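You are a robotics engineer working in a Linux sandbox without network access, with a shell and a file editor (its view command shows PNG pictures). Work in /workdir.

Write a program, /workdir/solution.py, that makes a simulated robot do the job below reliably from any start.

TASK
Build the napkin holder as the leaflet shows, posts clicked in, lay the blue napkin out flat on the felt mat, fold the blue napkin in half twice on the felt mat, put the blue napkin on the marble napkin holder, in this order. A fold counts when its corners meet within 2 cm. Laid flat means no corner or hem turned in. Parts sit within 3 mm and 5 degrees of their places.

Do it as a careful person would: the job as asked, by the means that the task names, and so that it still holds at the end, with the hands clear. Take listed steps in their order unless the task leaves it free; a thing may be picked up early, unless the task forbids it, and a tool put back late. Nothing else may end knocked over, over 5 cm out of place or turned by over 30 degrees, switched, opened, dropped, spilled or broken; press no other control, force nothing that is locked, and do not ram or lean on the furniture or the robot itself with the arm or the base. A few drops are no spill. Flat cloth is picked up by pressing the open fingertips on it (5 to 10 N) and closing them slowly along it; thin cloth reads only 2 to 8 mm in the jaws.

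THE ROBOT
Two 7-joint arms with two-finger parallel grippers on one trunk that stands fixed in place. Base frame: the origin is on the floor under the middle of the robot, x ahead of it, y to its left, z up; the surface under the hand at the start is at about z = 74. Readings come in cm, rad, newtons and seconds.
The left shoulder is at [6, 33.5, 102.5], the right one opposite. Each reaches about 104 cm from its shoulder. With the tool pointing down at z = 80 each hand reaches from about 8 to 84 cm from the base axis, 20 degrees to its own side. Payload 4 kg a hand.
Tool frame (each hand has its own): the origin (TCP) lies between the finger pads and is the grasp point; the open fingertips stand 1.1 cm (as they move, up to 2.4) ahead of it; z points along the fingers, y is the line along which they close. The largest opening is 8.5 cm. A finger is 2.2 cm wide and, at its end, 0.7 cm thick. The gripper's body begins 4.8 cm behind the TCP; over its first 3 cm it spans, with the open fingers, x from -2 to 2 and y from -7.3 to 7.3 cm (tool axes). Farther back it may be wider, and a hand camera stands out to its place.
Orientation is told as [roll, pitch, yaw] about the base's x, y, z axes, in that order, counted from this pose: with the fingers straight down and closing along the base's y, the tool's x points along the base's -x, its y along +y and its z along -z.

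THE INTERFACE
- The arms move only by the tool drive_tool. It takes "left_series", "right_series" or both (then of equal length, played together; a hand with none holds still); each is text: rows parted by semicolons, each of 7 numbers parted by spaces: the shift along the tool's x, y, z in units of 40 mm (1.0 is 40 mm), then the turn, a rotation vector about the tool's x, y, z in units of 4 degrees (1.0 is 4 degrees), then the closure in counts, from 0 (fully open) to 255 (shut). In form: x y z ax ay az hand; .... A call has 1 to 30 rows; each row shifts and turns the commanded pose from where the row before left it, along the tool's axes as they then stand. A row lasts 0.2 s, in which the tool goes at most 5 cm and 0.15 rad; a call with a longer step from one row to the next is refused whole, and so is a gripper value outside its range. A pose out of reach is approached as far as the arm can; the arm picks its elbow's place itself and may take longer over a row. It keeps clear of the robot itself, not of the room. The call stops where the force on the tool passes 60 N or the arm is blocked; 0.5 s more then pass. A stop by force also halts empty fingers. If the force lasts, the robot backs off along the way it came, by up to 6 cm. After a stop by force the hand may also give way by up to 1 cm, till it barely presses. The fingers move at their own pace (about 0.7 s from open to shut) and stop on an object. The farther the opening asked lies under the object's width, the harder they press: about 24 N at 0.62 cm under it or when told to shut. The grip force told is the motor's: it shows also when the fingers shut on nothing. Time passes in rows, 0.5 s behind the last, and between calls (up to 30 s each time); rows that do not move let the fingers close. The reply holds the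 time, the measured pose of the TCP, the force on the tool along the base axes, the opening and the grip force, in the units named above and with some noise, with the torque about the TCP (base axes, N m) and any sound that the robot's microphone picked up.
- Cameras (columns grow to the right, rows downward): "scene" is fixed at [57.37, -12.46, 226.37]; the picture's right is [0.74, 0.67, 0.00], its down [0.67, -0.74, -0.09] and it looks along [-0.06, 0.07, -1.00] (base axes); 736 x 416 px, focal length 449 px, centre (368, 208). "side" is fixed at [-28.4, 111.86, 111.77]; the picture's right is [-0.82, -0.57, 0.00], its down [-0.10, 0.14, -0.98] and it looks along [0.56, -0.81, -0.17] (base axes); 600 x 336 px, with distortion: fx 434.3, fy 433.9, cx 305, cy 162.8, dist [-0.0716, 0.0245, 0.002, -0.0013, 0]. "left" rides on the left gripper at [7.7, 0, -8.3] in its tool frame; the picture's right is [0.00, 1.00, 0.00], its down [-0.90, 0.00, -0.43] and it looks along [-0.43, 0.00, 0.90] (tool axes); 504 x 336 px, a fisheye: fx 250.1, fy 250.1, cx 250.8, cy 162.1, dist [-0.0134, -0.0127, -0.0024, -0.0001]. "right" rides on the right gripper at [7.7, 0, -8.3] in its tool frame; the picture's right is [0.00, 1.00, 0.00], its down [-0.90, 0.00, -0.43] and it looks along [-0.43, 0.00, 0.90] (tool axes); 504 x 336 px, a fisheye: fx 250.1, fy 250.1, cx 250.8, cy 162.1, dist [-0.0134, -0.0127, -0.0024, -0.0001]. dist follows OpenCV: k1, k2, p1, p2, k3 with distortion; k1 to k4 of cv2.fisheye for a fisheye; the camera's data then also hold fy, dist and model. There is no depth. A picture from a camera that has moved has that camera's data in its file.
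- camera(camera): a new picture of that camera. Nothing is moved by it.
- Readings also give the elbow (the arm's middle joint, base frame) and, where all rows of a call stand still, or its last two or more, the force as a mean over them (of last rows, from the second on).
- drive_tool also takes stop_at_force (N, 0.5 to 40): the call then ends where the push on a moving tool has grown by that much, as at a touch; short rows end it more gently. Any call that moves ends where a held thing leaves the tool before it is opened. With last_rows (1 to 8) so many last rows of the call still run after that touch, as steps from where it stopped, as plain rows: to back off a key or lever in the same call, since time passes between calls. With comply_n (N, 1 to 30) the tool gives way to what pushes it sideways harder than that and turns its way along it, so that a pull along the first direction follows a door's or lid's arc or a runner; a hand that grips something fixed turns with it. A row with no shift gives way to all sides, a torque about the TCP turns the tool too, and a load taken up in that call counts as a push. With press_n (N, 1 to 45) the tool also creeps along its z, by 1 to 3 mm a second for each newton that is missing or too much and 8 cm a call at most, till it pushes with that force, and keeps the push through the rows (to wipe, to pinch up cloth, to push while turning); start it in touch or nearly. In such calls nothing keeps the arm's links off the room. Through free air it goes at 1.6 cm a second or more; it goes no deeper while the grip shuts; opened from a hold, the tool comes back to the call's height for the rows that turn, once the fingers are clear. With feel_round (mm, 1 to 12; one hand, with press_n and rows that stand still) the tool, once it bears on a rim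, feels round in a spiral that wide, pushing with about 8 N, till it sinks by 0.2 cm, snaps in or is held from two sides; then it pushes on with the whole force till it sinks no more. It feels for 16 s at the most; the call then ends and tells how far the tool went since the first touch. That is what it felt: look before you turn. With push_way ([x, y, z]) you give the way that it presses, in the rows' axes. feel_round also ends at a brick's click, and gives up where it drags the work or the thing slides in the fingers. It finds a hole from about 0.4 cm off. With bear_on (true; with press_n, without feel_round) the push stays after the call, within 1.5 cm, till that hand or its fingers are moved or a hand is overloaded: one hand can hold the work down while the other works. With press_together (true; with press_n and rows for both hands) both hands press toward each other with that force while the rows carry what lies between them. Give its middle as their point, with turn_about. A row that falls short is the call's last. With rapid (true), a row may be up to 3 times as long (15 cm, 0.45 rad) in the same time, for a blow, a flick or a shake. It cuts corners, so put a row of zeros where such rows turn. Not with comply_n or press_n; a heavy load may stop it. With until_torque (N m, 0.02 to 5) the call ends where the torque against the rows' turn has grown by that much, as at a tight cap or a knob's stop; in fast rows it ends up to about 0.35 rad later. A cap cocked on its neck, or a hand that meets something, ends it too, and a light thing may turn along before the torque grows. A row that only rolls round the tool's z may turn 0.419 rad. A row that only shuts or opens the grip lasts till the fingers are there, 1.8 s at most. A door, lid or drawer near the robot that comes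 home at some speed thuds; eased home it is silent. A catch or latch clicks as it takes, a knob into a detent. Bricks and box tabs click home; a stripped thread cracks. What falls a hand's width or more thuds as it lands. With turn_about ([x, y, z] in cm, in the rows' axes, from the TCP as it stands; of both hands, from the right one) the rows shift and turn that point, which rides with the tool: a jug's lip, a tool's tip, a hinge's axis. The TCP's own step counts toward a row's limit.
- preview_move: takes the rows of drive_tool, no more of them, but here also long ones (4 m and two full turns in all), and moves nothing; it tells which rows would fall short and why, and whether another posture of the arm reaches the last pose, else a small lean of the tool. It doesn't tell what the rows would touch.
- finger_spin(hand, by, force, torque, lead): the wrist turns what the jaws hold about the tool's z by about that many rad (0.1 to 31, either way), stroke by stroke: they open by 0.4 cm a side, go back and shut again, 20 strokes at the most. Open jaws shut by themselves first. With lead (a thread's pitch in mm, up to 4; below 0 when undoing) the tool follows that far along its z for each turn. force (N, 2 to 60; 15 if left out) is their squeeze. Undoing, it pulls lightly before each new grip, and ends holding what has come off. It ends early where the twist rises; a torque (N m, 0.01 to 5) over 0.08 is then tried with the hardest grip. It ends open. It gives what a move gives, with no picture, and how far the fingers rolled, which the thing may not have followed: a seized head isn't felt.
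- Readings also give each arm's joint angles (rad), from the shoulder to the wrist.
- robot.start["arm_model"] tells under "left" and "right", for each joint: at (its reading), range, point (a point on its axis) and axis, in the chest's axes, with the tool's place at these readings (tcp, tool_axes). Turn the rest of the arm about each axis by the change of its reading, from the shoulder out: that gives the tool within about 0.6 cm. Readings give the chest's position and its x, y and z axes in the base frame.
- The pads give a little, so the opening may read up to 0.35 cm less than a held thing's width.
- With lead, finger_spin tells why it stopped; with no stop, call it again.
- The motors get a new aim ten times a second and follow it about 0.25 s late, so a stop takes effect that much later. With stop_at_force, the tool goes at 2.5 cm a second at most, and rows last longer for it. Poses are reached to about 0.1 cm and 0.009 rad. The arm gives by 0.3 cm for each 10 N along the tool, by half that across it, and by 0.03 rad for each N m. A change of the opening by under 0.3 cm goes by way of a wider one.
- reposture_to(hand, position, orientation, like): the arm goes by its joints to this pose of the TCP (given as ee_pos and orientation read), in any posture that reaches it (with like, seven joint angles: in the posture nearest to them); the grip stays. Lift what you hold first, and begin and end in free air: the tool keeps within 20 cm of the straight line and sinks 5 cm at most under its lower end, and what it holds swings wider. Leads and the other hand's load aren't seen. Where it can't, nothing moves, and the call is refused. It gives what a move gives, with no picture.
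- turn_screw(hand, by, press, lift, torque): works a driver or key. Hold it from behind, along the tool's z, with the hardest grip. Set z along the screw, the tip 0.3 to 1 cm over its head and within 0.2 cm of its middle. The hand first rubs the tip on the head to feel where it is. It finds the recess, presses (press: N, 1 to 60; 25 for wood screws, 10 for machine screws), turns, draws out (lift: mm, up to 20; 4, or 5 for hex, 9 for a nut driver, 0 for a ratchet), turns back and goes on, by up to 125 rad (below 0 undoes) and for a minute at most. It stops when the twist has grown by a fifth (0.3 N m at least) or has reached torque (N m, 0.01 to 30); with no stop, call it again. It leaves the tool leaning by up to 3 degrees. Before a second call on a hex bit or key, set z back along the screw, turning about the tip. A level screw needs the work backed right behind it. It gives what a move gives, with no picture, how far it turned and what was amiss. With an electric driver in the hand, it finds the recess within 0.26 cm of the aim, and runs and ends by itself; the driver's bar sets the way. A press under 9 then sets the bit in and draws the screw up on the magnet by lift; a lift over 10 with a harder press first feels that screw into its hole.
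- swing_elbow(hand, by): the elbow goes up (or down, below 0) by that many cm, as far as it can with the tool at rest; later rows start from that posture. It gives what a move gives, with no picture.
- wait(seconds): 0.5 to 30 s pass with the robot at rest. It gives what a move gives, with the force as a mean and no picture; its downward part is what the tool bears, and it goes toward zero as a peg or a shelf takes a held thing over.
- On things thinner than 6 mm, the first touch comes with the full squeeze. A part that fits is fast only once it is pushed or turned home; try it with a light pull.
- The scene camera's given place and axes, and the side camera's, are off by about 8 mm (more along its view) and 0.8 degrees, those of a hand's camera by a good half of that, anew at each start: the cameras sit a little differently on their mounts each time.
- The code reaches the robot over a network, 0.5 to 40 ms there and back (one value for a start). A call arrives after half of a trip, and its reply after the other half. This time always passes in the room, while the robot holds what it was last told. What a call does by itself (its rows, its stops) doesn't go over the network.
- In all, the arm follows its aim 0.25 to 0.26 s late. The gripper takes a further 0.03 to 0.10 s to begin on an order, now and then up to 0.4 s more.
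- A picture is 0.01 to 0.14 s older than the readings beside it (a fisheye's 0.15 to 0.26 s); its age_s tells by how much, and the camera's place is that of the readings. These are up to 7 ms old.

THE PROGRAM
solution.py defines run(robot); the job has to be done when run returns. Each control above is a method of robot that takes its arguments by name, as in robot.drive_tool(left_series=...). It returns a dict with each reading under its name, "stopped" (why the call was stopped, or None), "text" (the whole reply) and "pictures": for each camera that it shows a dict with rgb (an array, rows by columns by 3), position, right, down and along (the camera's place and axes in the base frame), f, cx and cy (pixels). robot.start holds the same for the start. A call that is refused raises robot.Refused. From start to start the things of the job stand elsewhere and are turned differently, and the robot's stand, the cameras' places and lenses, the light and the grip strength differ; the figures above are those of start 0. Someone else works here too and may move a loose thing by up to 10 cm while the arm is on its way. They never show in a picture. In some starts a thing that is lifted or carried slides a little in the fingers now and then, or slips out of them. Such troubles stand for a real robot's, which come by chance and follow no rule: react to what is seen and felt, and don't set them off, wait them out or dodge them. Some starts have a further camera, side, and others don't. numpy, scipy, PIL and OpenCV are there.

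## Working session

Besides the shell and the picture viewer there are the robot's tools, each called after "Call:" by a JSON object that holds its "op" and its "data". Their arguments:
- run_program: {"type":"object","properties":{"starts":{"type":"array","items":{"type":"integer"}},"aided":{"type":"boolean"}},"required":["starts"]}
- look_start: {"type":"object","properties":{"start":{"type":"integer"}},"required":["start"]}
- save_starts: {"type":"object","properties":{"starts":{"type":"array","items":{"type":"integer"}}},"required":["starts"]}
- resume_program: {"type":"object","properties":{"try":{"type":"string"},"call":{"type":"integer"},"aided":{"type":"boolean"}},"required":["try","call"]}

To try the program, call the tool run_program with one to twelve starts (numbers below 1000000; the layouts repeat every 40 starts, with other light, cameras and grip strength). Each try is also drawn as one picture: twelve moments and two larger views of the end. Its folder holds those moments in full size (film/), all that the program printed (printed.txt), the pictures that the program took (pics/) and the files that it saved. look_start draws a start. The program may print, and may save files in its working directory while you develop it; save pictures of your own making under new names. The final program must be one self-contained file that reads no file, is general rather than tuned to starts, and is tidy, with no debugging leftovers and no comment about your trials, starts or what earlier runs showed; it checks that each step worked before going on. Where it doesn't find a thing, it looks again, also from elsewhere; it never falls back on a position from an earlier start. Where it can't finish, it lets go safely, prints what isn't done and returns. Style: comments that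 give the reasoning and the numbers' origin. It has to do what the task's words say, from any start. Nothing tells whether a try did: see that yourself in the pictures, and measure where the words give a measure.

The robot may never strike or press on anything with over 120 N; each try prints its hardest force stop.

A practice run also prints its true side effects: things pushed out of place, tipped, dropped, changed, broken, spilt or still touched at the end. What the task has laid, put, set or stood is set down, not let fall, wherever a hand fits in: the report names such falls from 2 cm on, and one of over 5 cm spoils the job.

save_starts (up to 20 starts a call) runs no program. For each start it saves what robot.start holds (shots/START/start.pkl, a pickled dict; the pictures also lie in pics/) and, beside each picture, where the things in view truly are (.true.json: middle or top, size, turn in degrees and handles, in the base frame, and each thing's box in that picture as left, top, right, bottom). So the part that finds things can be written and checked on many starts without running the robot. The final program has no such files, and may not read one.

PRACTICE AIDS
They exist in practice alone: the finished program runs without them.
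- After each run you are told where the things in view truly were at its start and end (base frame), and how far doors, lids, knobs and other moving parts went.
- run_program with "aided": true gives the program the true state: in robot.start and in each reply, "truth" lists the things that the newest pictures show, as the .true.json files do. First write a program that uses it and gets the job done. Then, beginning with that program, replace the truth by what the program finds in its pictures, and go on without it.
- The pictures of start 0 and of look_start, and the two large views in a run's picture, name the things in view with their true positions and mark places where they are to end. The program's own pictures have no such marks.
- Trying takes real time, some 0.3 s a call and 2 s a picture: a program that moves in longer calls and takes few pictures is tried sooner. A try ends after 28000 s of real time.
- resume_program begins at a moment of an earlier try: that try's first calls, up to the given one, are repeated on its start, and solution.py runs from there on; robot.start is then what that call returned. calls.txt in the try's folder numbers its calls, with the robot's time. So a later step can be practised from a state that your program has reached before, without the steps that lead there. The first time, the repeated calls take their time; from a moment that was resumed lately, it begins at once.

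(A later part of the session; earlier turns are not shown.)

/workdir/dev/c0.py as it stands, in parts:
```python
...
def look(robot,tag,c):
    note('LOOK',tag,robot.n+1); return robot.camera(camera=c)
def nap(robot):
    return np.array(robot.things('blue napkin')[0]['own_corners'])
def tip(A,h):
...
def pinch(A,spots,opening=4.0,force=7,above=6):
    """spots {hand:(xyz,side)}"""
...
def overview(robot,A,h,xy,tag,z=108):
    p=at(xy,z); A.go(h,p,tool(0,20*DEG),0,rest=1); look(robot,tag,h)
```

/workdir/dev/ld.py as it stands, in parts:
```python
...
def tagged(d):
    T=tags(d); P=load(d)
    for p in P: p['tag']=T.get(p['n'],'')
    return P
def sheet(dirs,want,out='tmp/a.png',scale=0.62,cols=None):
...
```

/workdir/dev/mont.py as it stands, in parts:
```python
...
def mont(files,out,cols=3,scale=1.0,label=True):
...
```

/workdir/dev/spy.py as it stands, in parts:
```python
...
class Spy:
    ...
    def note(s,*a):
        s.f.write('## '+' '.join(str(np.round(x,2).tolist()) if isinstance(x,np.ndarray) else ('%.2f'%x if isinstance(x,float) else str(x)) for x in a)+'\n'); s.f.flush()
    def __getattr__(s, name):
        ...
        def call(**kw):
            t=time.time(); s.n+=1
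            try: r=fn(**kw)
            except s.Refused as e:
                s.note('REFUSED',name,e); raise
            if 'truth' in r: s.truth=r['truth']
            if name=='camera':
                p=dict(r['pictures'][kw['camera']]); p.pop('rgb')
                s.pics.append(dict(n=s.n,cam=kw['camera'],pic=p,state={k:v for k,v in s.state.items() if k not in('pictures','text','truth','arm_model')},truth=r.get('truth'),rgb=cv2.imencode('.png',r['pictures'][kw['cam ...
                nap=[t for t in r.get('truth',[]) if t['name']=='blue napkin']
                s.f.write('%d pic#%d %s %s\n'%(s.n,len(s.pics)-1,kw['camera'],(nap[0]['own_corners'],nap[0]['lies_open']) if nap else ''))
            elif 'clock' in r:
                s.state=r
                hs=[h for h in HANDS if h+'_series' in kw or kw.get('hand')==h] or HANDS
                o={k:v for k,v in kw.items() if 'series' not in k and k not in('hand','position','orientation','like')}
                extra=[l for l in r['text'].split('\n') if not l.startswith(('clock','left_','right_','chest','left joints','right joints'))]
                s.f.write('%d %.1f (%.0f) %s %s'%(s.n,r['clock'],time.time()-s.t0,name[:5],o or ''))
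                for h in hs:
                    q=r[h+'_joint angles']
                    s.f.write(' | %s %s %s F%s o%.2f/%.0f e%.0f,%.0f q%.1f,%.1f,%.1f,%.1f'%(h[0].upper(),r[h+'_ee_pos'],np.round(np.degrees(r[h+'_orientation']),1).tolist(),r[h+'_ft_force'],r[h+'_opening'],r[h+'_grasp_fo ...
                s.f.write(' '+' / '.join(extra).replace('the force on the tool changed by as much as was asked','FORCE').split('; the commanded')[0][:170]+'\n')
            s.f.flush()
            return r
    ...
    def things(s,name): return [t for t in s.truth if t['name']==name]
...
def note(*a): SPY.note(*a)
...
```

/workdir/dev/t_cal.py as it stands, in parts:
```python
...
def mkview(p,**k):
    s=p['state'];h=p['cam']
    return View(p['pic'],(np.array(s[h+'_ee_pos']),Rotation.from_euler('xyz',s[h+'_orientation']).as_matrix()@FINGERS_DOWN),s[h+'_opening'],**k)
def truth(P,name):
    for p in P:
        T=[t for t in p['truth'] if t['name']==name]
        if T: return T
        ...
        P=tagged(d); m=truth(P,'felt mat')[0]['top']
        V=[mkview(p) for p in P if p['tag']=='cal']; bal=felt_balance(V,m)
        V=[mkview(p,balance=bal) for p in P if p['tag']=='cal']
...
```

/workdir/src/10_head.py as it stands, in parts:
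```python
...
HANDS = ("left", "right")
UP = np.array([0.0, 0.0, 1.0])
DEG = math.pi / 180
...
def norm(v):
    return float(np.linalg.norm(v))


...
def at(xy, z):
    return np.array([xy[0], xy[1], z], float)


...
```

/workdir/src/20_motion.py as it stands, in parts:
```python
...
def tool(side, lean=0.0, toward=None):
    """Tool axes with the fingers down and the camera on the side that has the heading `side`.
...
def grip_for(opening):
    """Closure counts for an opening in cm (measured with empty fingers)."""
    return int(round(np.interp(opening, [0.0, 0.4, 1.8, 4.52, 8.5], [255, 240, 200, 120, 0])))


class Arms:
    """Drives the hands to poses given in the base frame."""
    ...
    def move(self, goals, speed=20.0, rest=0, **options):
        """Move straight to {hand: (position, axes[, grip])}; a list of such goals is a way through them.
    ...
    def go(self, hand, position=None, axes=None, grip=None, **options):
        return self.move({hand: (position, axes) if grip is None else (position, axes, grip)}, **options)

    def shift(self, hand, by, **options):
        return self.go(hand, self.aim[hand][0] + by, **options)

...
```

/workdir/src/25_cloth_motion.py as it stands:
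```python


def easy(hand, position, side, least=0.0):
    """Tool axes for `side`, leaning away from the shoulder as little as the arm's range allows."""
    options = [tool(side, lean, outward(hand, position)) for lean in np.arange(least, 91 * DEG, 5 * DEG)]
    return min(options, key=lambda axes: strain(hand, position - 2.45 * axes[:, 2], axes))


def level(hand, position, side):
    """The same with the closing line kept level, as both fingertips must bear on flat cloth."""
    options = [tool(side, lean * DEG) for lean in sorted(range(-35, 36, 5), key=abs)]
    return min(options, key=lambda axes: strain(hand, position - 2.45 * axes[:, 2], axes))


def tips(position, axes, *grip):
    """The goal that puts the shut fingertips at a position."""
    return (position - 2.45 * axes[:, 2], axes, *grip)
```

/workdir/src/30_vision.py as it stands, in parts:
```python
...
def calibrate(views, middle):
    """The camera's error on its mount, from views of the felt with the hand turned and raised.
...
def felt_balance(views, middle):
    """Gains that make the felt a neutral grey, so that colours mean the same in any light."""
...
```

View /workdir/tmp/a.png

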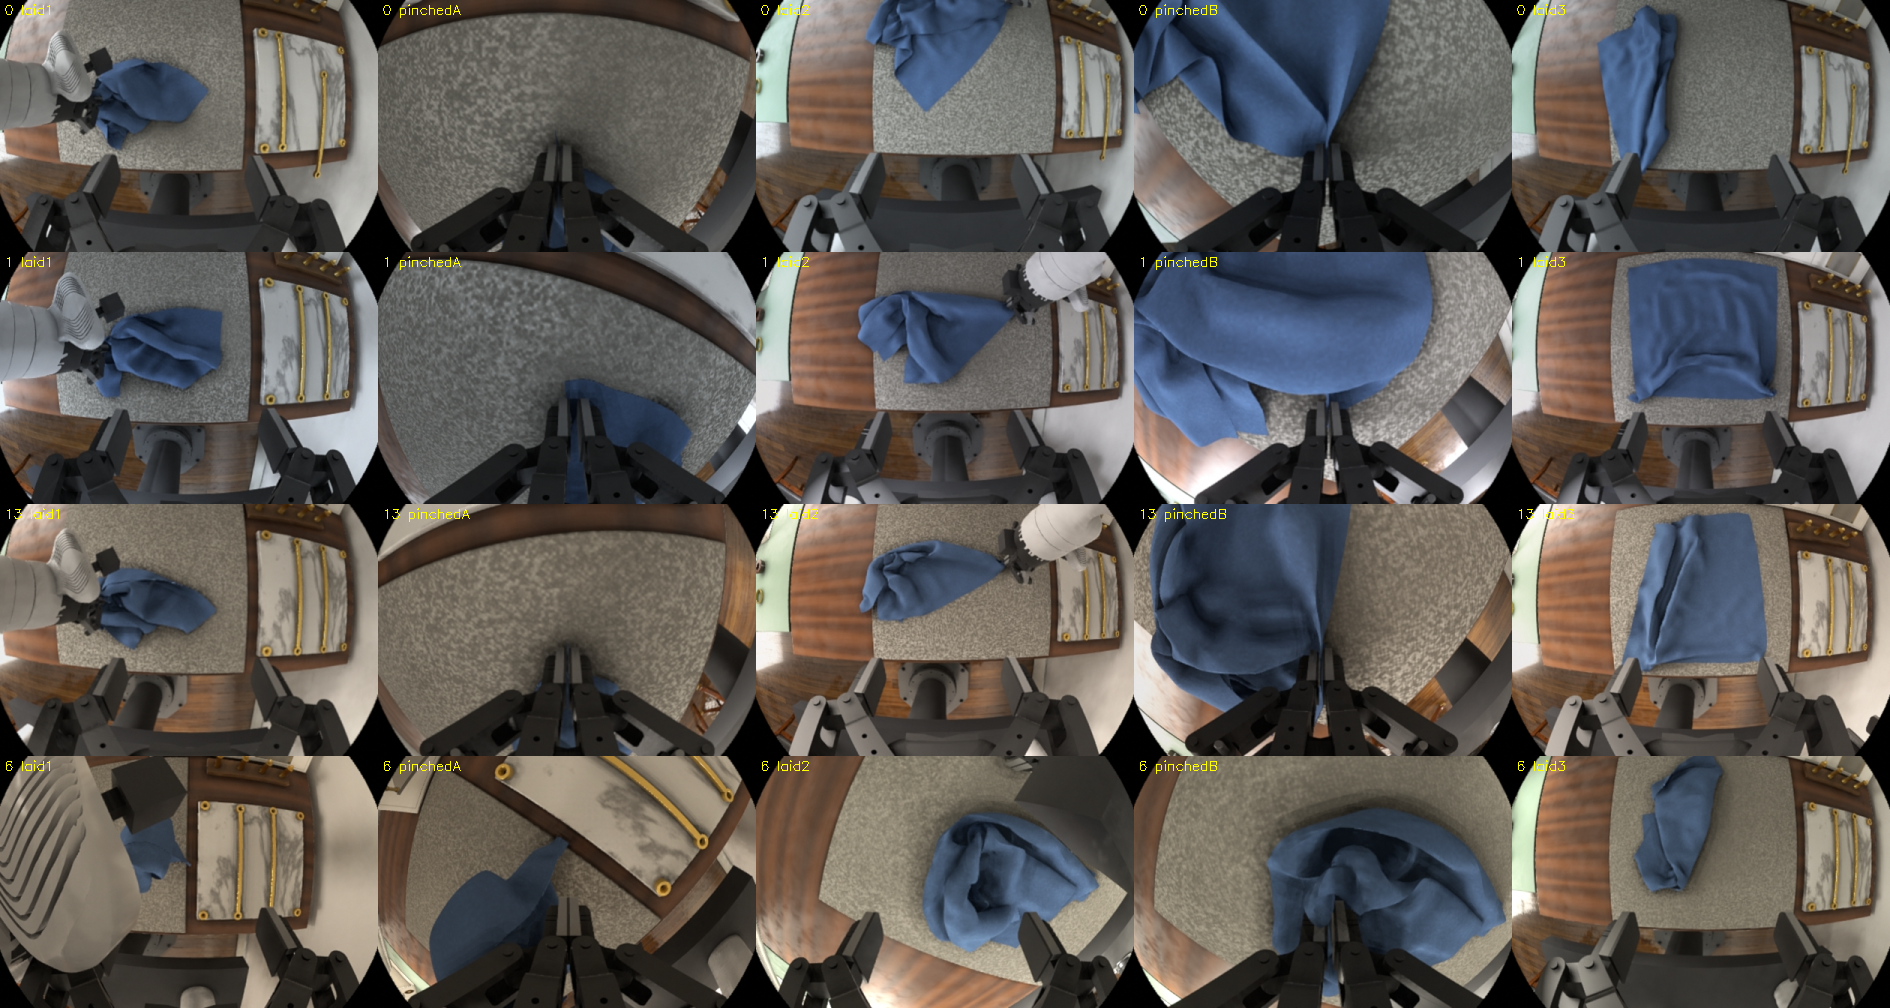

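```bash
cd /workdir; f(){ sed -n '/SETUP DONE/,$p' runs/$1/log.txt | grep -v LOOK | sed -E 's/ e-?[0-9]+,[0-9]+ q[-0-9.,]+//g' | cut -c1-230; }; f 008_start0 | sed -n 15,50p; echo; f 008_start6 | sed -n 7,24p; echo; f 008_start13 | sed -n 28,48p
```

```text
62 pic#22 scene ([[39.0, 3.9, 76.5], [47.9, -12.1, 74.9], [42.1, 5.6, 74.6], [36.1, 5.7, 75.6]], 0.21)
## d 22.11 1
63 82.7 (124) drive  | R [47.84, -10.26, 82.7] [0.1, 0.1, 92.4] F[-0.2, 0.1, 0.4] o3.95/0 
64 83.9 (126) drive  | R [47.81, -10.31, 78.24] [0.1, 0.2, 92.6] F[-0.1, -0.4, -0.5] o3.95/0 
65 85.3 (130) drive {'stop_at_force': 4} | R [47.77, -10.31, 76.88] [0.0, 0.2, 92.6] F[0.2, 0.0, 1.1] o3.95/0 stopped in row 5 (right hand): FORCE
66 88.0 (136) drive {'press_n': 7} | R [47.87, -10.28, 77.02] [-0.1, -0.3, 92.8] F[-1.2, -0.1, 6.2] o0.12/23 
67 pic#23 right ([[38.9, 3.9, 76.5], [48.3, -12.4, 74.5], [42.1, 5.6, 74.6], [36.1, 5.7, 75.6]], 0.19)
68 91.4 (150) drive  | L [35.9, 13.32, 114.36] [-0.1, 0.1, 120.0] F[0.6, 0.5, 0.6] o1.06/24 | R [35.8, -3.09, 114.31] [0.1, 0.3, 89.8] F[0.3, -0.6, -0.2] o0.12/22 
69 93.7 (156) drive {'stop_at_force': 2.5} | L [35.9, 17.87, 114.35] [-0.1, 0.1, 120.0] F[0.2, 0.3, -0.4] o1.06/24 | R [35.8, -7.62, 114.23] [0.2, 0.3, 89.8] F[-0.4, 0.7, -0.2] o0.12/23 
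## stretched 25.50
70 pic#24 scene ([[29.5, 21.2, 101.2], [36.6, -9.1, 111.1], [37.1, 10.0, 83.3], [31.0, 23.7, 100.3]], 0.14)
71 pic#25 right ([[29.3, 20.8, 101.3], [36.6, -9.1, 111.1], [37.6, 10.0, 83.3], [31.2, 23.9, 100.3]], 0.14)
## hang 28.70
72 98.1 (170) drive  | L [68.63, 17.43, 78.05] [0.0, 0.0, 120.0] F[0.7, 0.0, 0.3] o1.06/24 | R [68.25, -7.43, 77.81] [0.3, 0.3, 89.8] F[-0.4, 0.2, 0.2] o0.12/23 
73 99.4 (174) drive  | L [68.62, 17.44, 78.04] [0.0, 0.0, 120.0] F[-0.7, 0.8, -0.1] o4.46/0 
74 101.3 (177) drive  | L [68.6, 17.52, 89.88] [0.0, 0.0, 120.0] F[-0.2, 0.4, 0.6] o4.46/0 
75 104.8 (184) drive  | L [38.92, 7.09, 103.99] [0.0, 20.1, -179.9] F[0.2, -0.2, 0.2] o8.49/0 
76 pic#26 left ([[56.5, 21.2, 76.0], [68.5, -9.1, 74.6], [41.0, 11.3, 74.6], [56.1, 23.4, 75.4]], 0.44)
77 pic#27 scene ([[56.5, 21.2, 76.0], [68.5, -9.1, 74.6], [41.0, 11.3, 74.6], [56.1, 23.4, 75.4]], 0.44)
## d 33.04 1 2
78 106.7 (189) drive  | L [43.23, 11.86, 82.86] [0.1, 0.2, 145.6] F[0.0, -0.4, -0.1] o4.05/0 
79 107.8 (191) drive  | L [43.18, 11.77, 78.44] [0.1, 0.1, 145.5] F[0.0, 0.3, -0.2] o4.05/0 
80 109.3 (194) drive {'stop_at_force': 4} | L [43.15, 11.66, 76.9] [0.1, 0.2, 145.5] F[0.0, 0.6, 1.4] o4.05/0 stopped in row 5 (left hand): FORCE
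81 112.2 (200) drive {'press_n': 7} | L [43.29, 11.66, 77.02] [-0.2, 0.5, 145.4] F[1.2, -0.7, 6.6] o0.21/24 
82 pic#28 left ([[55.9, 21.3, 75.6], [68.5, -9.1, 74.6], [42.3, 12.3, 74.8], [55.8, 23.9, 75.3]], 0.41)
83 113.5 (207) drive  | L [43.14, 11.76, 91.75] [-0.1, 0.1, 145.4] F[0.8, -0.1, -0.8] o0.21/24 | R [68.14, -7.46, 92.97] [0.0, 0.3, 89.8] F[0.6, -0.3, -0.4] o0.12/23 
84 116.7 (219) drive  | L [62.56, 16.13, 116.13] [-9.3, 2.8, 89.9] F[0.2, -0.5, 0.0] o0.21/24 | R [62.39, -12.04, 116.18] [-13.9, -5.3, 90.5] F[-0.6, 0.1, -0.2] o0.12/23 
85 118.9 (226) drive {'stop_at_force': 2.5} | L [62.5, 19.37, 116.19] [-9.5, 2.3, 89.9] F[-0.7, -1.0, -0.6] o0.21/24 | R [62.4, -15.52, 116.31] [-11.0, -3.6, 90.4] F[-1.0, -0.7, 0.5] o0.00/16 stopped in row 9 (right hand): the hel
## stretched 34.64
86 pic#29 scene ([[63.9, 11.8, 74.6], [57.5, 25.8, 85.4], [62.8, 20.5, 114.0], [64.4, 27.9, 82.1]], 0.11)
87 pic#30 right ([[63.8, 11.8, 74.6], [57.5, 25.5, 85.2], [62.8, 20.6, 114.0], [64.4, 26.5, 81.8]], 0.11)
## hang 39.40
88 124.3 (247) drive  | L [30.33, 18.95, 77.76] [-0.3, 0.1, 89.8] F[0.2, -0.3, 0.5] o0.21/24 | R [30.5, -15.02, 77.62] [-0.1, -0.2, 89.8] F[-0.3, 1.0, -0.3] o0.00/16 
89 pic#31 right ([[61.8, 14.5, 74.6], [55.3, 22.7, 74.6], [30.3, 20.2, 75.6], [62.1, 28.2, 74.1]], 0.4)
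90 pic#32 left ([[61.8, 14.5, 74.6], [55.3, 22.7, 74.6], [30.3, 20.2, 75.6], [62.1, 28.2, 74.1]], 0.4)
91 125.7 (251) drive  | L [30.36, 18.91, 77.76] [-0.2, 0.1, 89.8] F[0.0, 0.0, 0.6] o4.48/0 | R [30.44, -15.02, 77.77] [-0.1, -0.2, 89.8] F[0.1, -0.6, -0.4] o4.48/0 

54 68.5 (74) drive  | L [51.6, 28.93, 76.83] [-0.5, 0.0, 89.8] F[1.3, 0.2, 5.1] o0.39/41 
55 pic#19 left ([[43.3, 29.0, 74.4], [52.7, 18.3, 74.1], [56.6, 36.3, 74.9], [44.7, 38.8, 74.1]], 0.18)
56 74.3 (103) drive  | L [40.96, -21.07, 121.89] [-1.7, 30.0, 119.4] F[-0.5, 0.9, -0.2] o0.39/40 
57 pic#20 scene ([[38.1, -17.2, 106.1], [41.6, -31.7, 103.9], [42.4, -15.9, 112.0], [35.6, -22.4, 111.7]], 0.1)
## hang 16.10
58 76.9 (121) drive  | L [42.45, -21.53, 96.74] [1.9, 2.8, 120.7] F[7.0, 7.0, 3.7] o0.39/41 left hand out of reach, approached as far as the arm can: row 10 (row 10: the arm would meet the other arm; short by 2.5 cm and 0.052 rad)
59 77.7 (124) drive  | R [39.6, -30.05, 105.61] [0.2, 19.9, -179.2] F[-8.1, -6.6, -4.5] o8.42/0 right hand out of reach, approached as far as the arm can: row 1 (row 1: the arm would meet the other arm; short by 3.6 cm and 0.0 rad
60 pic#21 right ([[37.4, -15.9, 81.3], [42.2, -30.3, 75.8], [44.2, -13.8, 86.5], [36.4, -21.7, 87.9]], 0.11)
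61 pic#22 scene ([[37.6, -16.0, 81.2], [41.7, -30.4, 76.0], [44.4, -13.8, 86.4], [36.5, -21.7, 87.9]], 0.11)
## d 8.77 1
62 80.0 (135) drive  | R [39.96, -29.8, 104.29] [-3.0, 18.9, 172.9] F[-0.1, -0.5, 1.1] o4.86/0 stops so far: 1, the hardest at 60 N / stopped in row 3 (right hand): the force on the tool passed its limit at 60 N (the readings are 
63 82.1 (145) drive  | R [40.98, -29.29, 90.06] [-7.2, 4.4, 124.2] F[-1.5, -0.8, 0.4] o3.99/0 right hand out of reach, approached as far as the arm can: row 8 (row 8: the arm would meet the other arm; short by 1.6 cm and 0.105 rad
64 82.8 (148) drive {'stop_at_force': 4} | R [40.99, -29.29, 90.1] [-7.3, 4.5, 124.3] F[-0.8, -1.9, -1.0] o3.99/0 right hand out of reach, approached as far as the arm can: row 1 (row 1: the arm would meet the other arm; short by 
65 85.6 (157) drive {'press_n': 7} | R [41.34, -29.18, 88.52] [-7.3, 4.3, 124.4] F[1.8, 3.0, 3.6] o0.00/31 stops so far: 1, the hardest at 60 N
66 pic#23 right ([[38.1, -16.0, 80.0], [44.0, -30.1, 74.6], [46.0, -16.3, 83.4], [36.4, -21.8, 86.9]], 0.12)
67 86.4 (161) drive  | L [42.2, -18.85, 96.06] [1.6, 1.3, 121.0] F[0.1, -0.1, -1.5] o0.39/41 | R [41.22, -28.96, 88.48] [-6.8, 4.2, 123.9] F[0.1, -0.8, -0.1] o0.00/31 right hand out of reach, approached as far as the arm can: row 
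68 92.5 (179) drive {'stop_at_force': 2.5} | L [38.08, -11.36, 103.04] [0.8, 0.5, 120.9] F[-0.2, 0.2, -0.3] o0.39/41 | R [37.57, -22.47, 97.74] [-5.2, 1.7, 111.6] F[0.2, -0.2, -0.5] o0.00/31 right hand out of reach, approached as 
69 101.0 (204) drive {'stop_at_force': 2.5} | L [32.89, -2.45, 111.33] [0.1, -0.2, 120.2] F[-1.1, -0.1, 0.6] o0.39/41 | R [32.5, -14.78, 108.94] [-1.6, 0.5, 96.7] F[-0.6, 0.2, 0.4] o0.00/32 stops so far: 1, the hardest at 60 N

71 102.5 (196) drive  | L [59.14, 2.53, 77.89] [-0.1, -0.3, 120.1] F[-1.5, -0.1, 3.4] o0.41/41 | R [59.03, -22.72, 77.76] [0.1, 0.2, 89.8] F[0.3, 0.3, -0.3] o0.17/41 head pan, tilt: [-0.161, 0.932]
72 103.8 (200) drive  | L [59.14, 2.52, 77.89] [-0.1, -0.3, 120.0] F[-0.4, -0.9, 0.0] o4.38/0 head pan, tilt: [-0.161, 0.932]
73 105.1 (203) drive  | L [58.99, 2.45, 90.02] [-0.1, -0.3, 120.0] F[0.0, -0.3, 0.3] o4.38/0 head pan, tilt: [-0.161, 0.932]
74 107.6 (208) drive  | L [43.87, -8.27, 103.95] [-0.2, 20.1, 179.9] F[0.6, 0.1, 0.1] o8.52/0 head pan, tilt: [-0.161, 0.932]
75 pic#26 left ([[46.1, 6.8, 74.6], [59.0, -24.5, 76.2], [45.4, 1.3, 74.6], [47.9, 10.1, 77.0]], 0.3)
76 pic#27 scene ([[46.1, 6.8, 74.6], [59.0, -24.5, 76.2], [45.4, 1.3, 74.6], [47.9, 10.1, 77.0]], 0.3)
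## d 27.61 1 2
77 110.6 (217) drive  | L [47.4, 0.58, 83.14] [-0.2, -0.2, 119.6] F[0.6, 0.4, 0.0] o4.00/0 head pan, tilt: [-0.161, 0.932]
78 111.7 (220) drive  | L [47.41, 0.6, 78.64] [-0.2, -0.3, 119.6] F[0.0, -0.5, 0.5] o4.00/0 head pan, tilt: [-0.161, 0.932]
79 113.3 (224) drive {'stop_at_force': 4} | L [47.59, 0.62, 76.91] [-0.3, -0.2, 119.6] F[0.0, -0.6, 1.0] o4.00/0 head pan, tilt: [-0.161, 0.932] / stopped in row 5 (left hand): FORCE
80 121.8 (249) drive {'press_n': 7} | L [47.7, 0.68, 77.07] [-0.3, 0.1, 119.7] F[0.5, 1.6, 6.6] o0.22/18 head pan, tilt: [-0.161, 0.932]
81 pic#28 left ([[46.0, 5.1, 78.1], [59.0, -24.5, 76.2], [45.9, 1.6, 74.6], [47.9, 10.1, 76.9]], 0.27)
82 124.0 (257) drive  | L [47.51, 0.49, 91.41] [0.0, -0.1, 119.7] F[-0.1, -1.2, 0.1] o0.22/19 | R [58.93, -22.57, 92.69] [0.0, 0.2, 89.8] F[-0.2, 0.3, 0.2] o0.17/41 head pan, tilt: [-0.161, 0.932]
83 127.1 (267) drive  | L [66.6, -1.11, 116.34] [-26.7, 14.2, 86.7] F[-0.4, 0.4, -1.2] o0.22/18 | R [67.16, -24.56, 116.21] [-14.7, -2.0, 90.2] F[-0.8, 0.0, 0.5] o0.17/41 head pan, tilt: [-0.161, 0.932]
84 128.9 (272) drive {'stop_at_force': 2.5} | L [66.81, 1.01, 116.36] [-24.5, 12.3, 87.2] F[-1.2, -1.5, -0.1] o0.22/18 | R [67.17, -26.5, 116.24] [-15.0, -1.6, 90.2] F[-0.4, 1.4, -0.9] o0.17/41 head pan, tilt: [-0.161, 0.932] / st
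## stretched 26.92
85 pic#29 scene ([[68.6, 5.5, 116.6], [67.6, -28.2, 114.7], [69.6, -22.3, 80.1], [71.8, -2.1, 84.0]], 0.1)
86 pic#30 right ([[68.6, 5.5, 116.6], [67.6, -28.2, 114.7], [69.2, -22.3, 80.1], [71.8, -2.1, 84.0]], 0.1)
## hang 33.90
87 134.5 (290) drive  | L [40.54, 0.53, 77.86] [0.1, -0.4, 90.1] F[0.7, -2.1, 0.7] o0.22/18 | R [40.75, -26.3, 77.67] [0.0, 0.3, 90.0] F[-0.1, 2.3, 0.2] o0.17/41 head pan, tilt: [-0.161, 0.932]
88 pic#31 right ([[42.3, 5.1, 78.2], [40.7, -28.0, 76.1], [75.3, -24.8, 74.6], [72.2, -2.5, 75.5]], 0.69)
```

```bash
cd /workdir; sed -i "s/p\['tag'\]=='cal'/p['tag']==TAG/" dev/t_cal.py; cat > dev/t2.py <<'E'
exec(open('/workdir/dev/t_cal.py').read().split("if __name__")[0])
for d in sorted(glob.glob('runs/008_*')):
  P=tagged(d); m=truth(P,'felt mat')[0]['top']
  for TAG in ('cal','cal2'):
    V=[mkview(p) for p in P if p['tag']==TAG]; bal=felt_balance(V,m)
    V=[mkview(p,balance=bal) for p in P if p['tag']==TAG]
    mount,mis=calibrate(V,m)
    print(d,TAG,mount[:3].round(2),np.degrees(mount[3:]).round(2),round(mis,3),bal.round(2))
E
python3 dev/t2.py
```

```text
runs/008_start0 cal [ 0.44  0.18 -0.2 ] [ 0.29  0.19 -0.58] 0.038 [0.96 0.98 1.06]
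runs/008_start0 cal2 [ 0.46  0.03 -0.1 ] [ 0.04 -0.11 -0.69] 0.012 [0.96 0.98 1.06]
runs/008_start1 cal [-0.51 -0.21  0.16] [-0.58 -0.24  3.83] 0.124 [1.01 0.99 1.  ]
runs/008_start1 cal2 [-0.5  -0.14  0.21] [-0.36  0.3  -0.08] 0.012 [1.01 0.99 1.  ]
runs/008_start13 cal [ 0.07  0.25 -0.48] [ 0.22 -0.52  0.6 ] 0.051 [0.91 0.98 1.13]
runs/008_start13 cal2 [-0.07  0.03 -0.19] [-0.06 -0.05 -0.83] 0.016 [0.91 0.98 1.12]
runs/008_start6 cal [-0.04  0.23  0.66] [-0.38 -0.15 -0.31] 0.038 [0.88 0.98 1.18]
runs/008_start6 cal2 [-0.04  0.34  0.72] [-0.07 -0.27 -0.15] 0.013 [0.88 0.98 1.18]
```

```bash
cd /workdir; cat > dev/c2.py <<'E'
def rep(robot,tag):
    n=robot.things('blue napkin')[0]; C=np.array(n['own_corners']); 
    note('STATE',tag,C,n['lies_open'],'top',n['top_z'],'edges',np.linalg.norm(C-np.roll(C,1,0),axis=1))
    return C
def main(robot):
    A=Arms(robot); L,R='left','right'; D=DEG
    look(robot,'x','scene'); mx,my,_=robot.things('felt mat')[0]['top']
    C=rep(robot,'begin')
    near=sorted(C[np.argsort(C[:,0])[:2]].tolist(),key=lambda c:c[1]); near={R:np.array(near[0]),L:np.array(near[1])}
    sg={L:1,R:-1}
    # smoothing by a pressed fingertip
    P={h:at(near[h][:2]+(3.5,-3.5*sg[h]),74.5) for h in HANDS}
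    A.move({h:tips(P[h]+UP*8,tool(90*D*sg[h]),255) for h in HANDS})
    A.move({h:tips(P[h]+UP*1.0,tool(90*D*sg[h]),255) for h in HANDS},speed=10)
    for h in HANDS: A.shift(h,-UP*2,speed=3,stop_at_force=3)
    for h in HANDS: look(robot,'press',h)
    rep(robot,'pressed')
    A.move({h:(A.aim[h][0]+(-4,1.5*sg[h],0),None) for h in HANDS},speed=3,press_n=3)
    for h in HANDS: look(robot,'slid',h)
    rep(robot,'slid')
    A.move({h:(A.aim[h][0]+UP*8,None,120) for h in HANDS},rest=2)
    for h in HANDS: look(robot,'slid_up',h)
    C=rep(robot,'slid_up')
    # pinch variants
    for name,side,inset,op in (('perp',90,(0.9,1.2),3.5),('par',0,(1.2,0.9),3.5),('diag',45,(1.3,1.3),3.5)):
        near=sorted(C[np.argsort(C[:,0])[:2]].tolist(),key=lambda c:c[1]); near={R:np.array(near[0]),L:np.array(near[1])}
        sd={h:(side*sg[h] if name!='diag' else -45*sg[h])*D for h in HANDS}
        pinch(A,{h:(at(near[h][:2]+(inset[0],-inset[1]*sg[h]),74.5),sd[h]) for h in HANDS},opening=op)
        for h in HANDS: look(robot,name+'_pinched',h)
        rep(robot,name+' pinched')
        A.move({h:(A.aim[h][0]+(2,0,8),None) for h in HANDS},speed=8,rest=1)
        for h in HANDS: look(robot,name+'_lifted',h)
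        rep(robot,name+' lifted')
        A.move({h:(A.aim[h][0]+(-2.5,0,-7.7),None) for h in HANDS},speed=8)
        A.move({h:(None,None,grip_for(op)) for h in HANDS},rest=1)
        A.move({h:(A.aim[h][0]+UP*5,None) for h in HANDS},speed=8,rest=2)
        for h in HANDS: look(robot,name+'_released',h)
        C=rep(robot,name+' released')
    A.go(R,[40,-30,106],tool(0))
    overview(robot,A,L,(mx-10,my),'end',104)
E
cat src/10_head.py src/20_motion.py src/25_cloth_motion.py dev/spy.py dev/c0.py dev/c2.py > solution.py; python3 -c "import solution"; tail -3 runs/008_start1/calls.txt
```

```text
94 140.9 s drive_tool
95 141.0 s camera
96 141.0 s camera
```

Call:
{"op": "resume_program", "data": {"try": "008_start1", "call": 94, "aided": true}}

```text
start 1: the program ran to its end; ended at 232 s after 67 calls; force stops 0; side effects: none; picture: runs/009_start1/film.png
truly, at the start (base frame, cm): brass rail middle [63.0, -22.7, 75.0], turned -171.0 degrees; brass rail middle [56.7, -2.1, 75.0], turned -150.0 degrees; brass post middle [78.1, -34.2, 78.3], turned 89.0 degrees; brass post middle [78.0, -39.7, 78.3], turned 89.0 degrees; brass post middle [77.9, -45.2, 78.3], turned 89.0 degrees; brass post middle [77.9, -50.7, 78.3], turned 89.0 degrees; blue napkin middle [71.1, 32.0, 75.9], its own corners [[64.8, 30.7, 74.3], [72.5, 20.6, 74.2], [68.6, 38.1, 77.1], [67.8, 43.5, 74.1]], 19% lying open; felt mat top [62.8, -3.0, 74.5], turned -90.0 degrees; marble napkin holder top [58.5, -40.0, 75.5], turned -90.0 degrees; napkin holder middle [58.5, -40.0, 75.4], turned -90.0 degrees; post block middle [78.0, -42.4, 74.8], turned -1.0 degrees; napkin holder leaflet middle [92.9, -33.1, 87.3], turned -93.0 degrees
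truly, at the end (base frame, cm): brass rail middle [58.4, -44.1, 76.1], turned 180.0 degrees; brass rail middle [58.4, -35.9, 76.1], turned -180.0 degrees; brass post middle [78.1, -34.2, 78.3], turned 89.0 degrees; brass post middle [78.0, -39.7, 78.3], turned 89.0 degrees; brass post middle [77.9, -45.2, 78.3], turned 89.0 degrees; brass post middle [77.9, -50.7, 78.3], turned 89.0 degrees; blue napkin middle [57.5, -3.1, 74.7], its own corners [[41.9, 12.9, 74.6], [40.5, -21.0, 75.3], [75.6, -20.7, 74.9], [73.7, 15.8, 75.3]], 90% lying open; felt mat top [62.8, -3.0, 74.5], turned -90.0 degrees; marble napkin holder top [58.5, -40.0, 75.5], turned -90.0 degrees; napkin holder middle [58.5, -40.0, 75.4], turned -90.0 degrees
```

```bash
cd /workdir; python3 -c "
from dev.ld import *
d='runs/009_start1'; P=tagged(d)
ims=[]
for p in P:
    if p['cam']=='scene' or p['tag']=='end': continue
    im=np.ascontiguousarray(p['rgb'][50:290,112:392]); cv2.putText(im,p['tag']+' '+p['cam'][0],(4,14),0,0.45,(255,255,0),1); ims.append(im)
mont(ims,'tmp/a.png',6)
sheet([d],['end'],'tmp/b.png',scale=1.5)
"; grep -v -e LOOK -e pic# runs/009_start1/log.txt | sed -E 's/ e-?[0-9]+,[0-9]+ q[-0-9.,]+//g' | cut -c1-215
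```

```text
## STATE begin [[48.0, 14.2, 75.2], [49.8, -20.3, 75.5], [80.2, -21.8, 74.9], [79.8, 14.6, 75.3]] 0.83 top 77.20 edges [31.8, 34.55, 30.44, 36.4]
2 143.9 (2) drive  | L [51.54, 10.9, 84.8] [0.1, -0.4, -89.9] F[-0.5, 1.1, -0.1] o0.01/24 | R [53.19, -16.76, 85.06] [-0.2, -0.2, 89.8] F[-0.7, 0.9, 0.9] o0.00/24 
3 145.4 (4) drive  | L [51.71, 10.71, 77.94] [0.1, -0.3, -90.1] F[0.1, 0.3, 0.5] o0.01/24 | R [53.22, -16.67, 78.08] [-0.1, -0.2, 89.9] F[-0.7, 1.1, 0.0] o0.00/24 
4 146.7 (6) drive {'stop_at_force': 3} | L [51.65, 10.65, 77.03] [0.1, -0.3, -90.1] F[-0.1, 0.3, 1.3] o0.01/24 stopped in row 4 (left hand): FORCE
5 148.1 (9) drive {'stop_at_force': 3} | R [53.26, -16.64, 77.02] [-0.1, -0.2, 89.9] F[-0.7, -0.5, 0.8] o0.00/24 stopped in row 4 (right hand): FORCE
## STATE pressed [[47.8, 14.1, 75.3], [49.8, -20.3, 75.6], [80.2, -21.8, 74.9], [79.8, 14.6, 75.3]] 0.83 top 77.20 edges [32.0, 34.46, 30.45, 36.4]
8 150.2 (15) drive {'press_n': 3} | L [47.72, 12.12, 77.01] [0.3, -0.3, -90.1] F[2.1, 0.1, 1.0] o0.01/24 | R [49.29, -18.21, 77.01] [-0.2, -0.2, 89.9] F[0.8, 0.4, 3.1] o0.00/24 
## STATE slid [[46.7, 14.5, 75.1], [45.5, -20.5, 75.5], [77.3, -21.1, 74.9], [76.1, 15.3, 75.3]] 0.85 top 77.40 edges [29.41, 35.02, 31.81, 36.42]
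11 151.6 (19) drive  | L [47.5, 12.26, 84.82] [0.0, -0.3, -90.2] F[0.1, 0.1, -0.7] o4.46/0 | R [49.26, -18.11, 84.78] [0.0, -0.2, 89.9] F[0.2, 0.7, -0.1] o4.50/0 
## STATE slid_up [[46.3, 14.6, 74.6], [45.1, -20.4, 75.8], [76.8, -21.3, 74.9], [76.1, 15.1, 75.3]] 0.84 top 77.60 edges [29.81, 35.04, 31.73, 36.41]
14 152.9 (22) drive  | L [47.31, 13.32, 82.99] [0.0, -0.3, -90.2] F[-0.3, -0.2, 0.1] o3.48/0 | R [45.98, -19.1, 82.99] [0.0, -0.2, 89.9] F[-0.5, -1.3, -0.5] o3.52/0 
15 154.1 (23) drive  | L [47.35, 13.32, 78.49] [0.0, -0.2, -90.1] F[-0.3, -0.1, -1.0] o3.48/0 
16 155.6 (25) drive {'stop_at_force': 4} | L [47.39, 13.27, 77.04] [0.0, -0.3, -90.1] F[0.5, 1.0, 2.1] o3.48/0 stopped in row 5 (left hand): FORCE
17 159.6 (32) drive {'press_n': 7} | L [47.29, 13.29, 77.1] [0.2, -0.3, -89.8] F[-1.9, -0.2, 6.1] o0.20/30 
18 160.7 (34) drive  | R [46.05, -19.13, 78.5] [0.0, -0.2, 89.9] F[0.6, 0.4, 0.7] o3.52/0 
19 162.2 (37) drive {'stop_at_force': 4} | R [46.07, -19.08, 76.98] [-0.1, -0.2, 89.9] F[-0.8, 0.2, 2.2] o3.52/0 stopped in row 5 (right hand): FORCE
20 170.7 (53) drive {'press_n': 7} | R [46.4, -18.99, 77.06] [-0.6, -0.5, 90.1] F[0.9, 0.8, 7.1] o0.39/5 
## STATE perp pinched [[46.2, 14.6, 74.6], [46.3, -20.5, 75.9], [76.6, -20.7, 74.8], [74.5, 15.7, 75.3]] 0.82 top 77.90 edges [28.33, 35.12, 30.32, 36.46]
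23 172.7 (59) drive  | L [49.44, 13.26, 84.95] [-0.1, -0.1, -89.9] F[-0.1, 0.1, 0.3] o0.20/30 | R [48.15, -19.04, 84.7] [0.2, -0.1, 90.1] F[0.7, -0.2, -0.8] o0.22/29 
## STATE perp lifted [[46.6, 13.9, 77.6], [48.1, -20.6, 83.5], [76.3, -20.5, 74.9], [74.2, 15.7, 75.3]] 0.77 top 84.70 edges [27.75, 35.03, 29.48, 36.26]
26 174.5 (65) drive  | L [46.79, 13.15, 77.23] [-0.1, -0.1, -89.8] F[-0.1, -0.1, 0.1] o0.20/30 | R [45.63, -19.12, 77.09] [0.1, -0.2, 90.1] F[0.1, 0.4, 1.6] o0.22/30 
27 175.8 (67) drive  | L [46.79, 13.14, 77.22] [-0.1, -0.1, -89.8] F[-0.6, 0.1, 0.4] o3.47/0 | R [45.52, -19.1, 77.0] [0.1, -0.2, 90.1] F[0.4, 0.4, -0.2] o3.57/0 
28 177.6 (69) drive  | L [46.8, 13.07, 82.38] [-0.1, -0.1, -89.8] F[0.5, 0.1, 0.0] o3.47/0 | R [45.61, -19.07, 82.09] [0.1, -0.2, 90.1] F[-0.2, -1.0, -0.2] o3.57/0 
## STATE perp released [[45.1, 13.6, 74.6], [44.5, -20.7, 75.7], [76.0, -20.6, 74.9], [74.0, 15.7, 75.3]] 0.82 top 77.50 edges [28.98, 34.32, 31.51, 36.36]
31 180.4 (72) drive  | L [46.37, 12.57, 83.22] [-0.5, -0.3, 179.8] F[0.6, -1.0, 0.7] o3.47/0 | R [45.83, -19.75, 83.01] [0.1, 0.0, -180.0] F[-0.3, 0.6, 0.2] o3.57/0 
32 181.5 (73) drive  | L [46.28, 12.74, 78.31] [0.3, -0.3, 180.0] F[0.1, -0.1, -0.1] o3.47/0 
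33 183.0 (76) drive {'stop_at_force': 4} | L [46.32, 12.75, 76.97] [0.4, -0.3, 179.9] F[-0.3, 1.1, 2.3] o3.47/0 stopped in row 5 (left hand): FORCE
34 190.7 (94) drive {'press_n': 7} | L [46.35, 12.69, 77.1] [0.6, 0.3, -179.8] F[1.6, 0.8, 7.4] o0.43/5 
35 191.8 (97) drive  | R [45.77, -19.94, 78.49] [0.2, 0.0, 179.9] F[0.2, 0.0, -0.5] o3.57/0 
36 193.4 (101) drive {'stop_at_force': 4} | R [45.86, -19.71, 76.95] [0.1, 0.0, 179.8] F[0.9, -0.2, 2.3] o3.57/0 stopped in row 5 (right hand): FORCE
37 196.3 (108) drive {'press_n': 7} | R [45.82, -19.69, 77.08] [0.1, 0.2, 180.0] F[-0.1, -0.5, 5.3] o0.11/29 
## STATE par pinched [[45.1, 13.5, 74.6], [43.1, -20.4, 75.9], [76.1, -20.6, 74.9], [73.8, 15.8, 75.3]] 0.84 top 77.10 edges [28.8, 33.98, 33.02, 36.47]
40 198.3 (115) drive  | L [48.38, 12.6, 85.05] [0.7, 0.3, -179.7] F[0.1, 0.2, -0.8] o0.16/30 | R [47.72, -19.75, 84.75] [0.1, 0.1, -180.0] F[-0.3, -0.2, -0.5] o0.11/30 
## STATE par lifted [[43.0, 13.9, 81.5], [45.2, -20.4, 84.0], [76.1, -20.6, 74.9], [73.8, 15.8, 75.3]] 0.85 top 84.00 edges [31.48, 34.46, 32.21, 36.47]
43 200.1 (122) drive  | L [45.92, 12.73, 77.35] [0.7, 0.3, -179.8] F[0.8, -0.4, 0.8] o0.16/30 | R [45.18, -19.77, 77.09] [0.1, 0.0, 180.0] F[0.7, -0.6, 1.0] o0.11/30 
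44 201.4 (124) drive  | L [45.91, 12.74, 77.35] [0.6, 0.3, -179.8] F[-0.2, -0.2, -0.2] o3.48/0 | R [45.17, -19.77, 77.09] [0.2, 0.0, 180.0] F[-0.2, 0.6, 0.3] o3.51/0 
45 203.1 (127) drive  | L [45.84, 12.73, 82.39] [0.7, 0.3, -179.8] F[0.4, -0.4, 0.3] o3.48/0 | R [45.17, -19.67, 82.06] [0.1, 0.1, 180.0] F[0.4, 0.0, 0.2] o3.51/0 
## STATE par released [[43.1, 13.0, 74.6], [41.2, -20.7, 75.5], [76.1, -20.6, 74.9], [73.8, 15.8, 75.3]] 0.88 top 76.90 edges [30.84, 33.77, 34.91, 36.47]
48 204.9 (129) drive  | L [44.52, 11.79, 83.16] [0.0, 0.2, 135.0] F[0.2, 0.1, -0.6] o3.48/0 | R [42.47, -19.44, 82.81] [0.1, 0.0, -135.0] F[0.0, 0.3, -0.6] o3.51/0 
49 206.2 (130) drive  | L [44.54, 11.75, 78.61] [0.0, 0.1, 135.1] F[-1.0, -0.3, -0.7] o3.48/0 
50 207.8 (132) drive {'stop_at_force': 4} | L [44.53, 11.87, 77.05] [0.0, 0.1, 135.1] F[-0.8, 0.1, 1.7] o3.48/0 stopped in row 5 (left hand): FORCE
51 215.3 (150) drive {'press_n': 7} | L [44.49, 11.73, 77.16] [-0.1, 0.5, 135.2] F[-1.0, -0.2, 5.6] o0.53/7 
52 216.4 (153) drive  | R [42.48, -19.41, 78.26] [0.0, -0.1, -135.2] F[0.3, -0.5, 0.3] o3.51/0 
53 217.9 (157) drive {'stop_at_force': 4} | R [42.51, -19.46, 76.88] [0.0, 0.0, -135.1] F[-0.3, -0.3, 2.2] o3.51/0 stopped in row 5 (right hand): FORCE
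54 221.4 (163) drive {'press_n': 7} | R [42.49, -19.2, 77.0] [-0.1, 0.4, -135.1] F[-1.6, 2.2, 7.2] o0.16/30 
## STATE diag pinched [[43.6, 13.4, 74.5], [41.4, -20.4, 75.9], [75.9, -20.6, 74.8], [73.7, 15.8, 75.3]] 0.85 top 76.90 edges [30.21, 33.9, 34.52, 36.47]
57 223.4 (170) drive  | L [46.52, 11.8, 85.06] [-0.1, 0.5, 135.2] F[-0.8, 0.1, -0.4] o0.21/30 | R [44.64, -19.37, 84.78] [0.0, 0.2, -135.3] F[1.2, -0.1, -0.6] o0.16/30 
## STATE diag lifted [[44.5, 13.8, 81.7], [43.5, -20.5, 83.7], [75.8, -20.5, 74.9], [73.7, 15.8, 75.3]] 0.80 top 84.60 edges [29.96, 34.37, 33.48, 36.36]
60 225.2 (175) drive  | L [44.02, 11.74, 77.41] [-0.2, 0.6, 135.2] F[-0.3, 0.1, 1.4] o0.21/30 | R [42.06, -19.44, 77.05] [0.0, 0.2, -135.2] F[0.3, 0.1, -0.1] o0.16/30 
61 226.5 (177) drive  | L [44.01, 11.75, 77.41] [-0.2, 0.5, 135.2] F[-0.2, -0.7, -0.3] o3.49/0 | R [42.06, -19.44, 77.05] [0.0, 0.2, -135.2] F[0.5, -0.3, -0.9] o3.50/0 
62 228.2 (179) drive  | L [44.02, 11.66, 82.5] [-0.2, 0.5, 135.2] F[0.1, -0.2, 0.2] o3.49/0 | R [42.08, -19.4, 82.11] [0.1, -0.1, -135.1] F[0.0, -0.6, 0.0] o3.50/0 
## STATE diag released [[41.9, 12.9, 74.6], [40.5, -21.0, 75.3], [75.6, -20.7, 74.9], [73.7, 15.8, 75.3]] 0.90 top 76.60 edges [31.94, 33.94, 35.1, 36.55]
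65 230.2 (182) drive  | R [39.91, -30.02, 106.12] [0.4, -0.1, 180.0] F[-0.7, -1.4, 0.3] o3.50/0 
66 232.3 (183) drive  | L [52.76, -3.12, 104.24] [-0.2, 20.0, -179.8] F[-0.2, -0.1, 0.4] o8.54/0 
```

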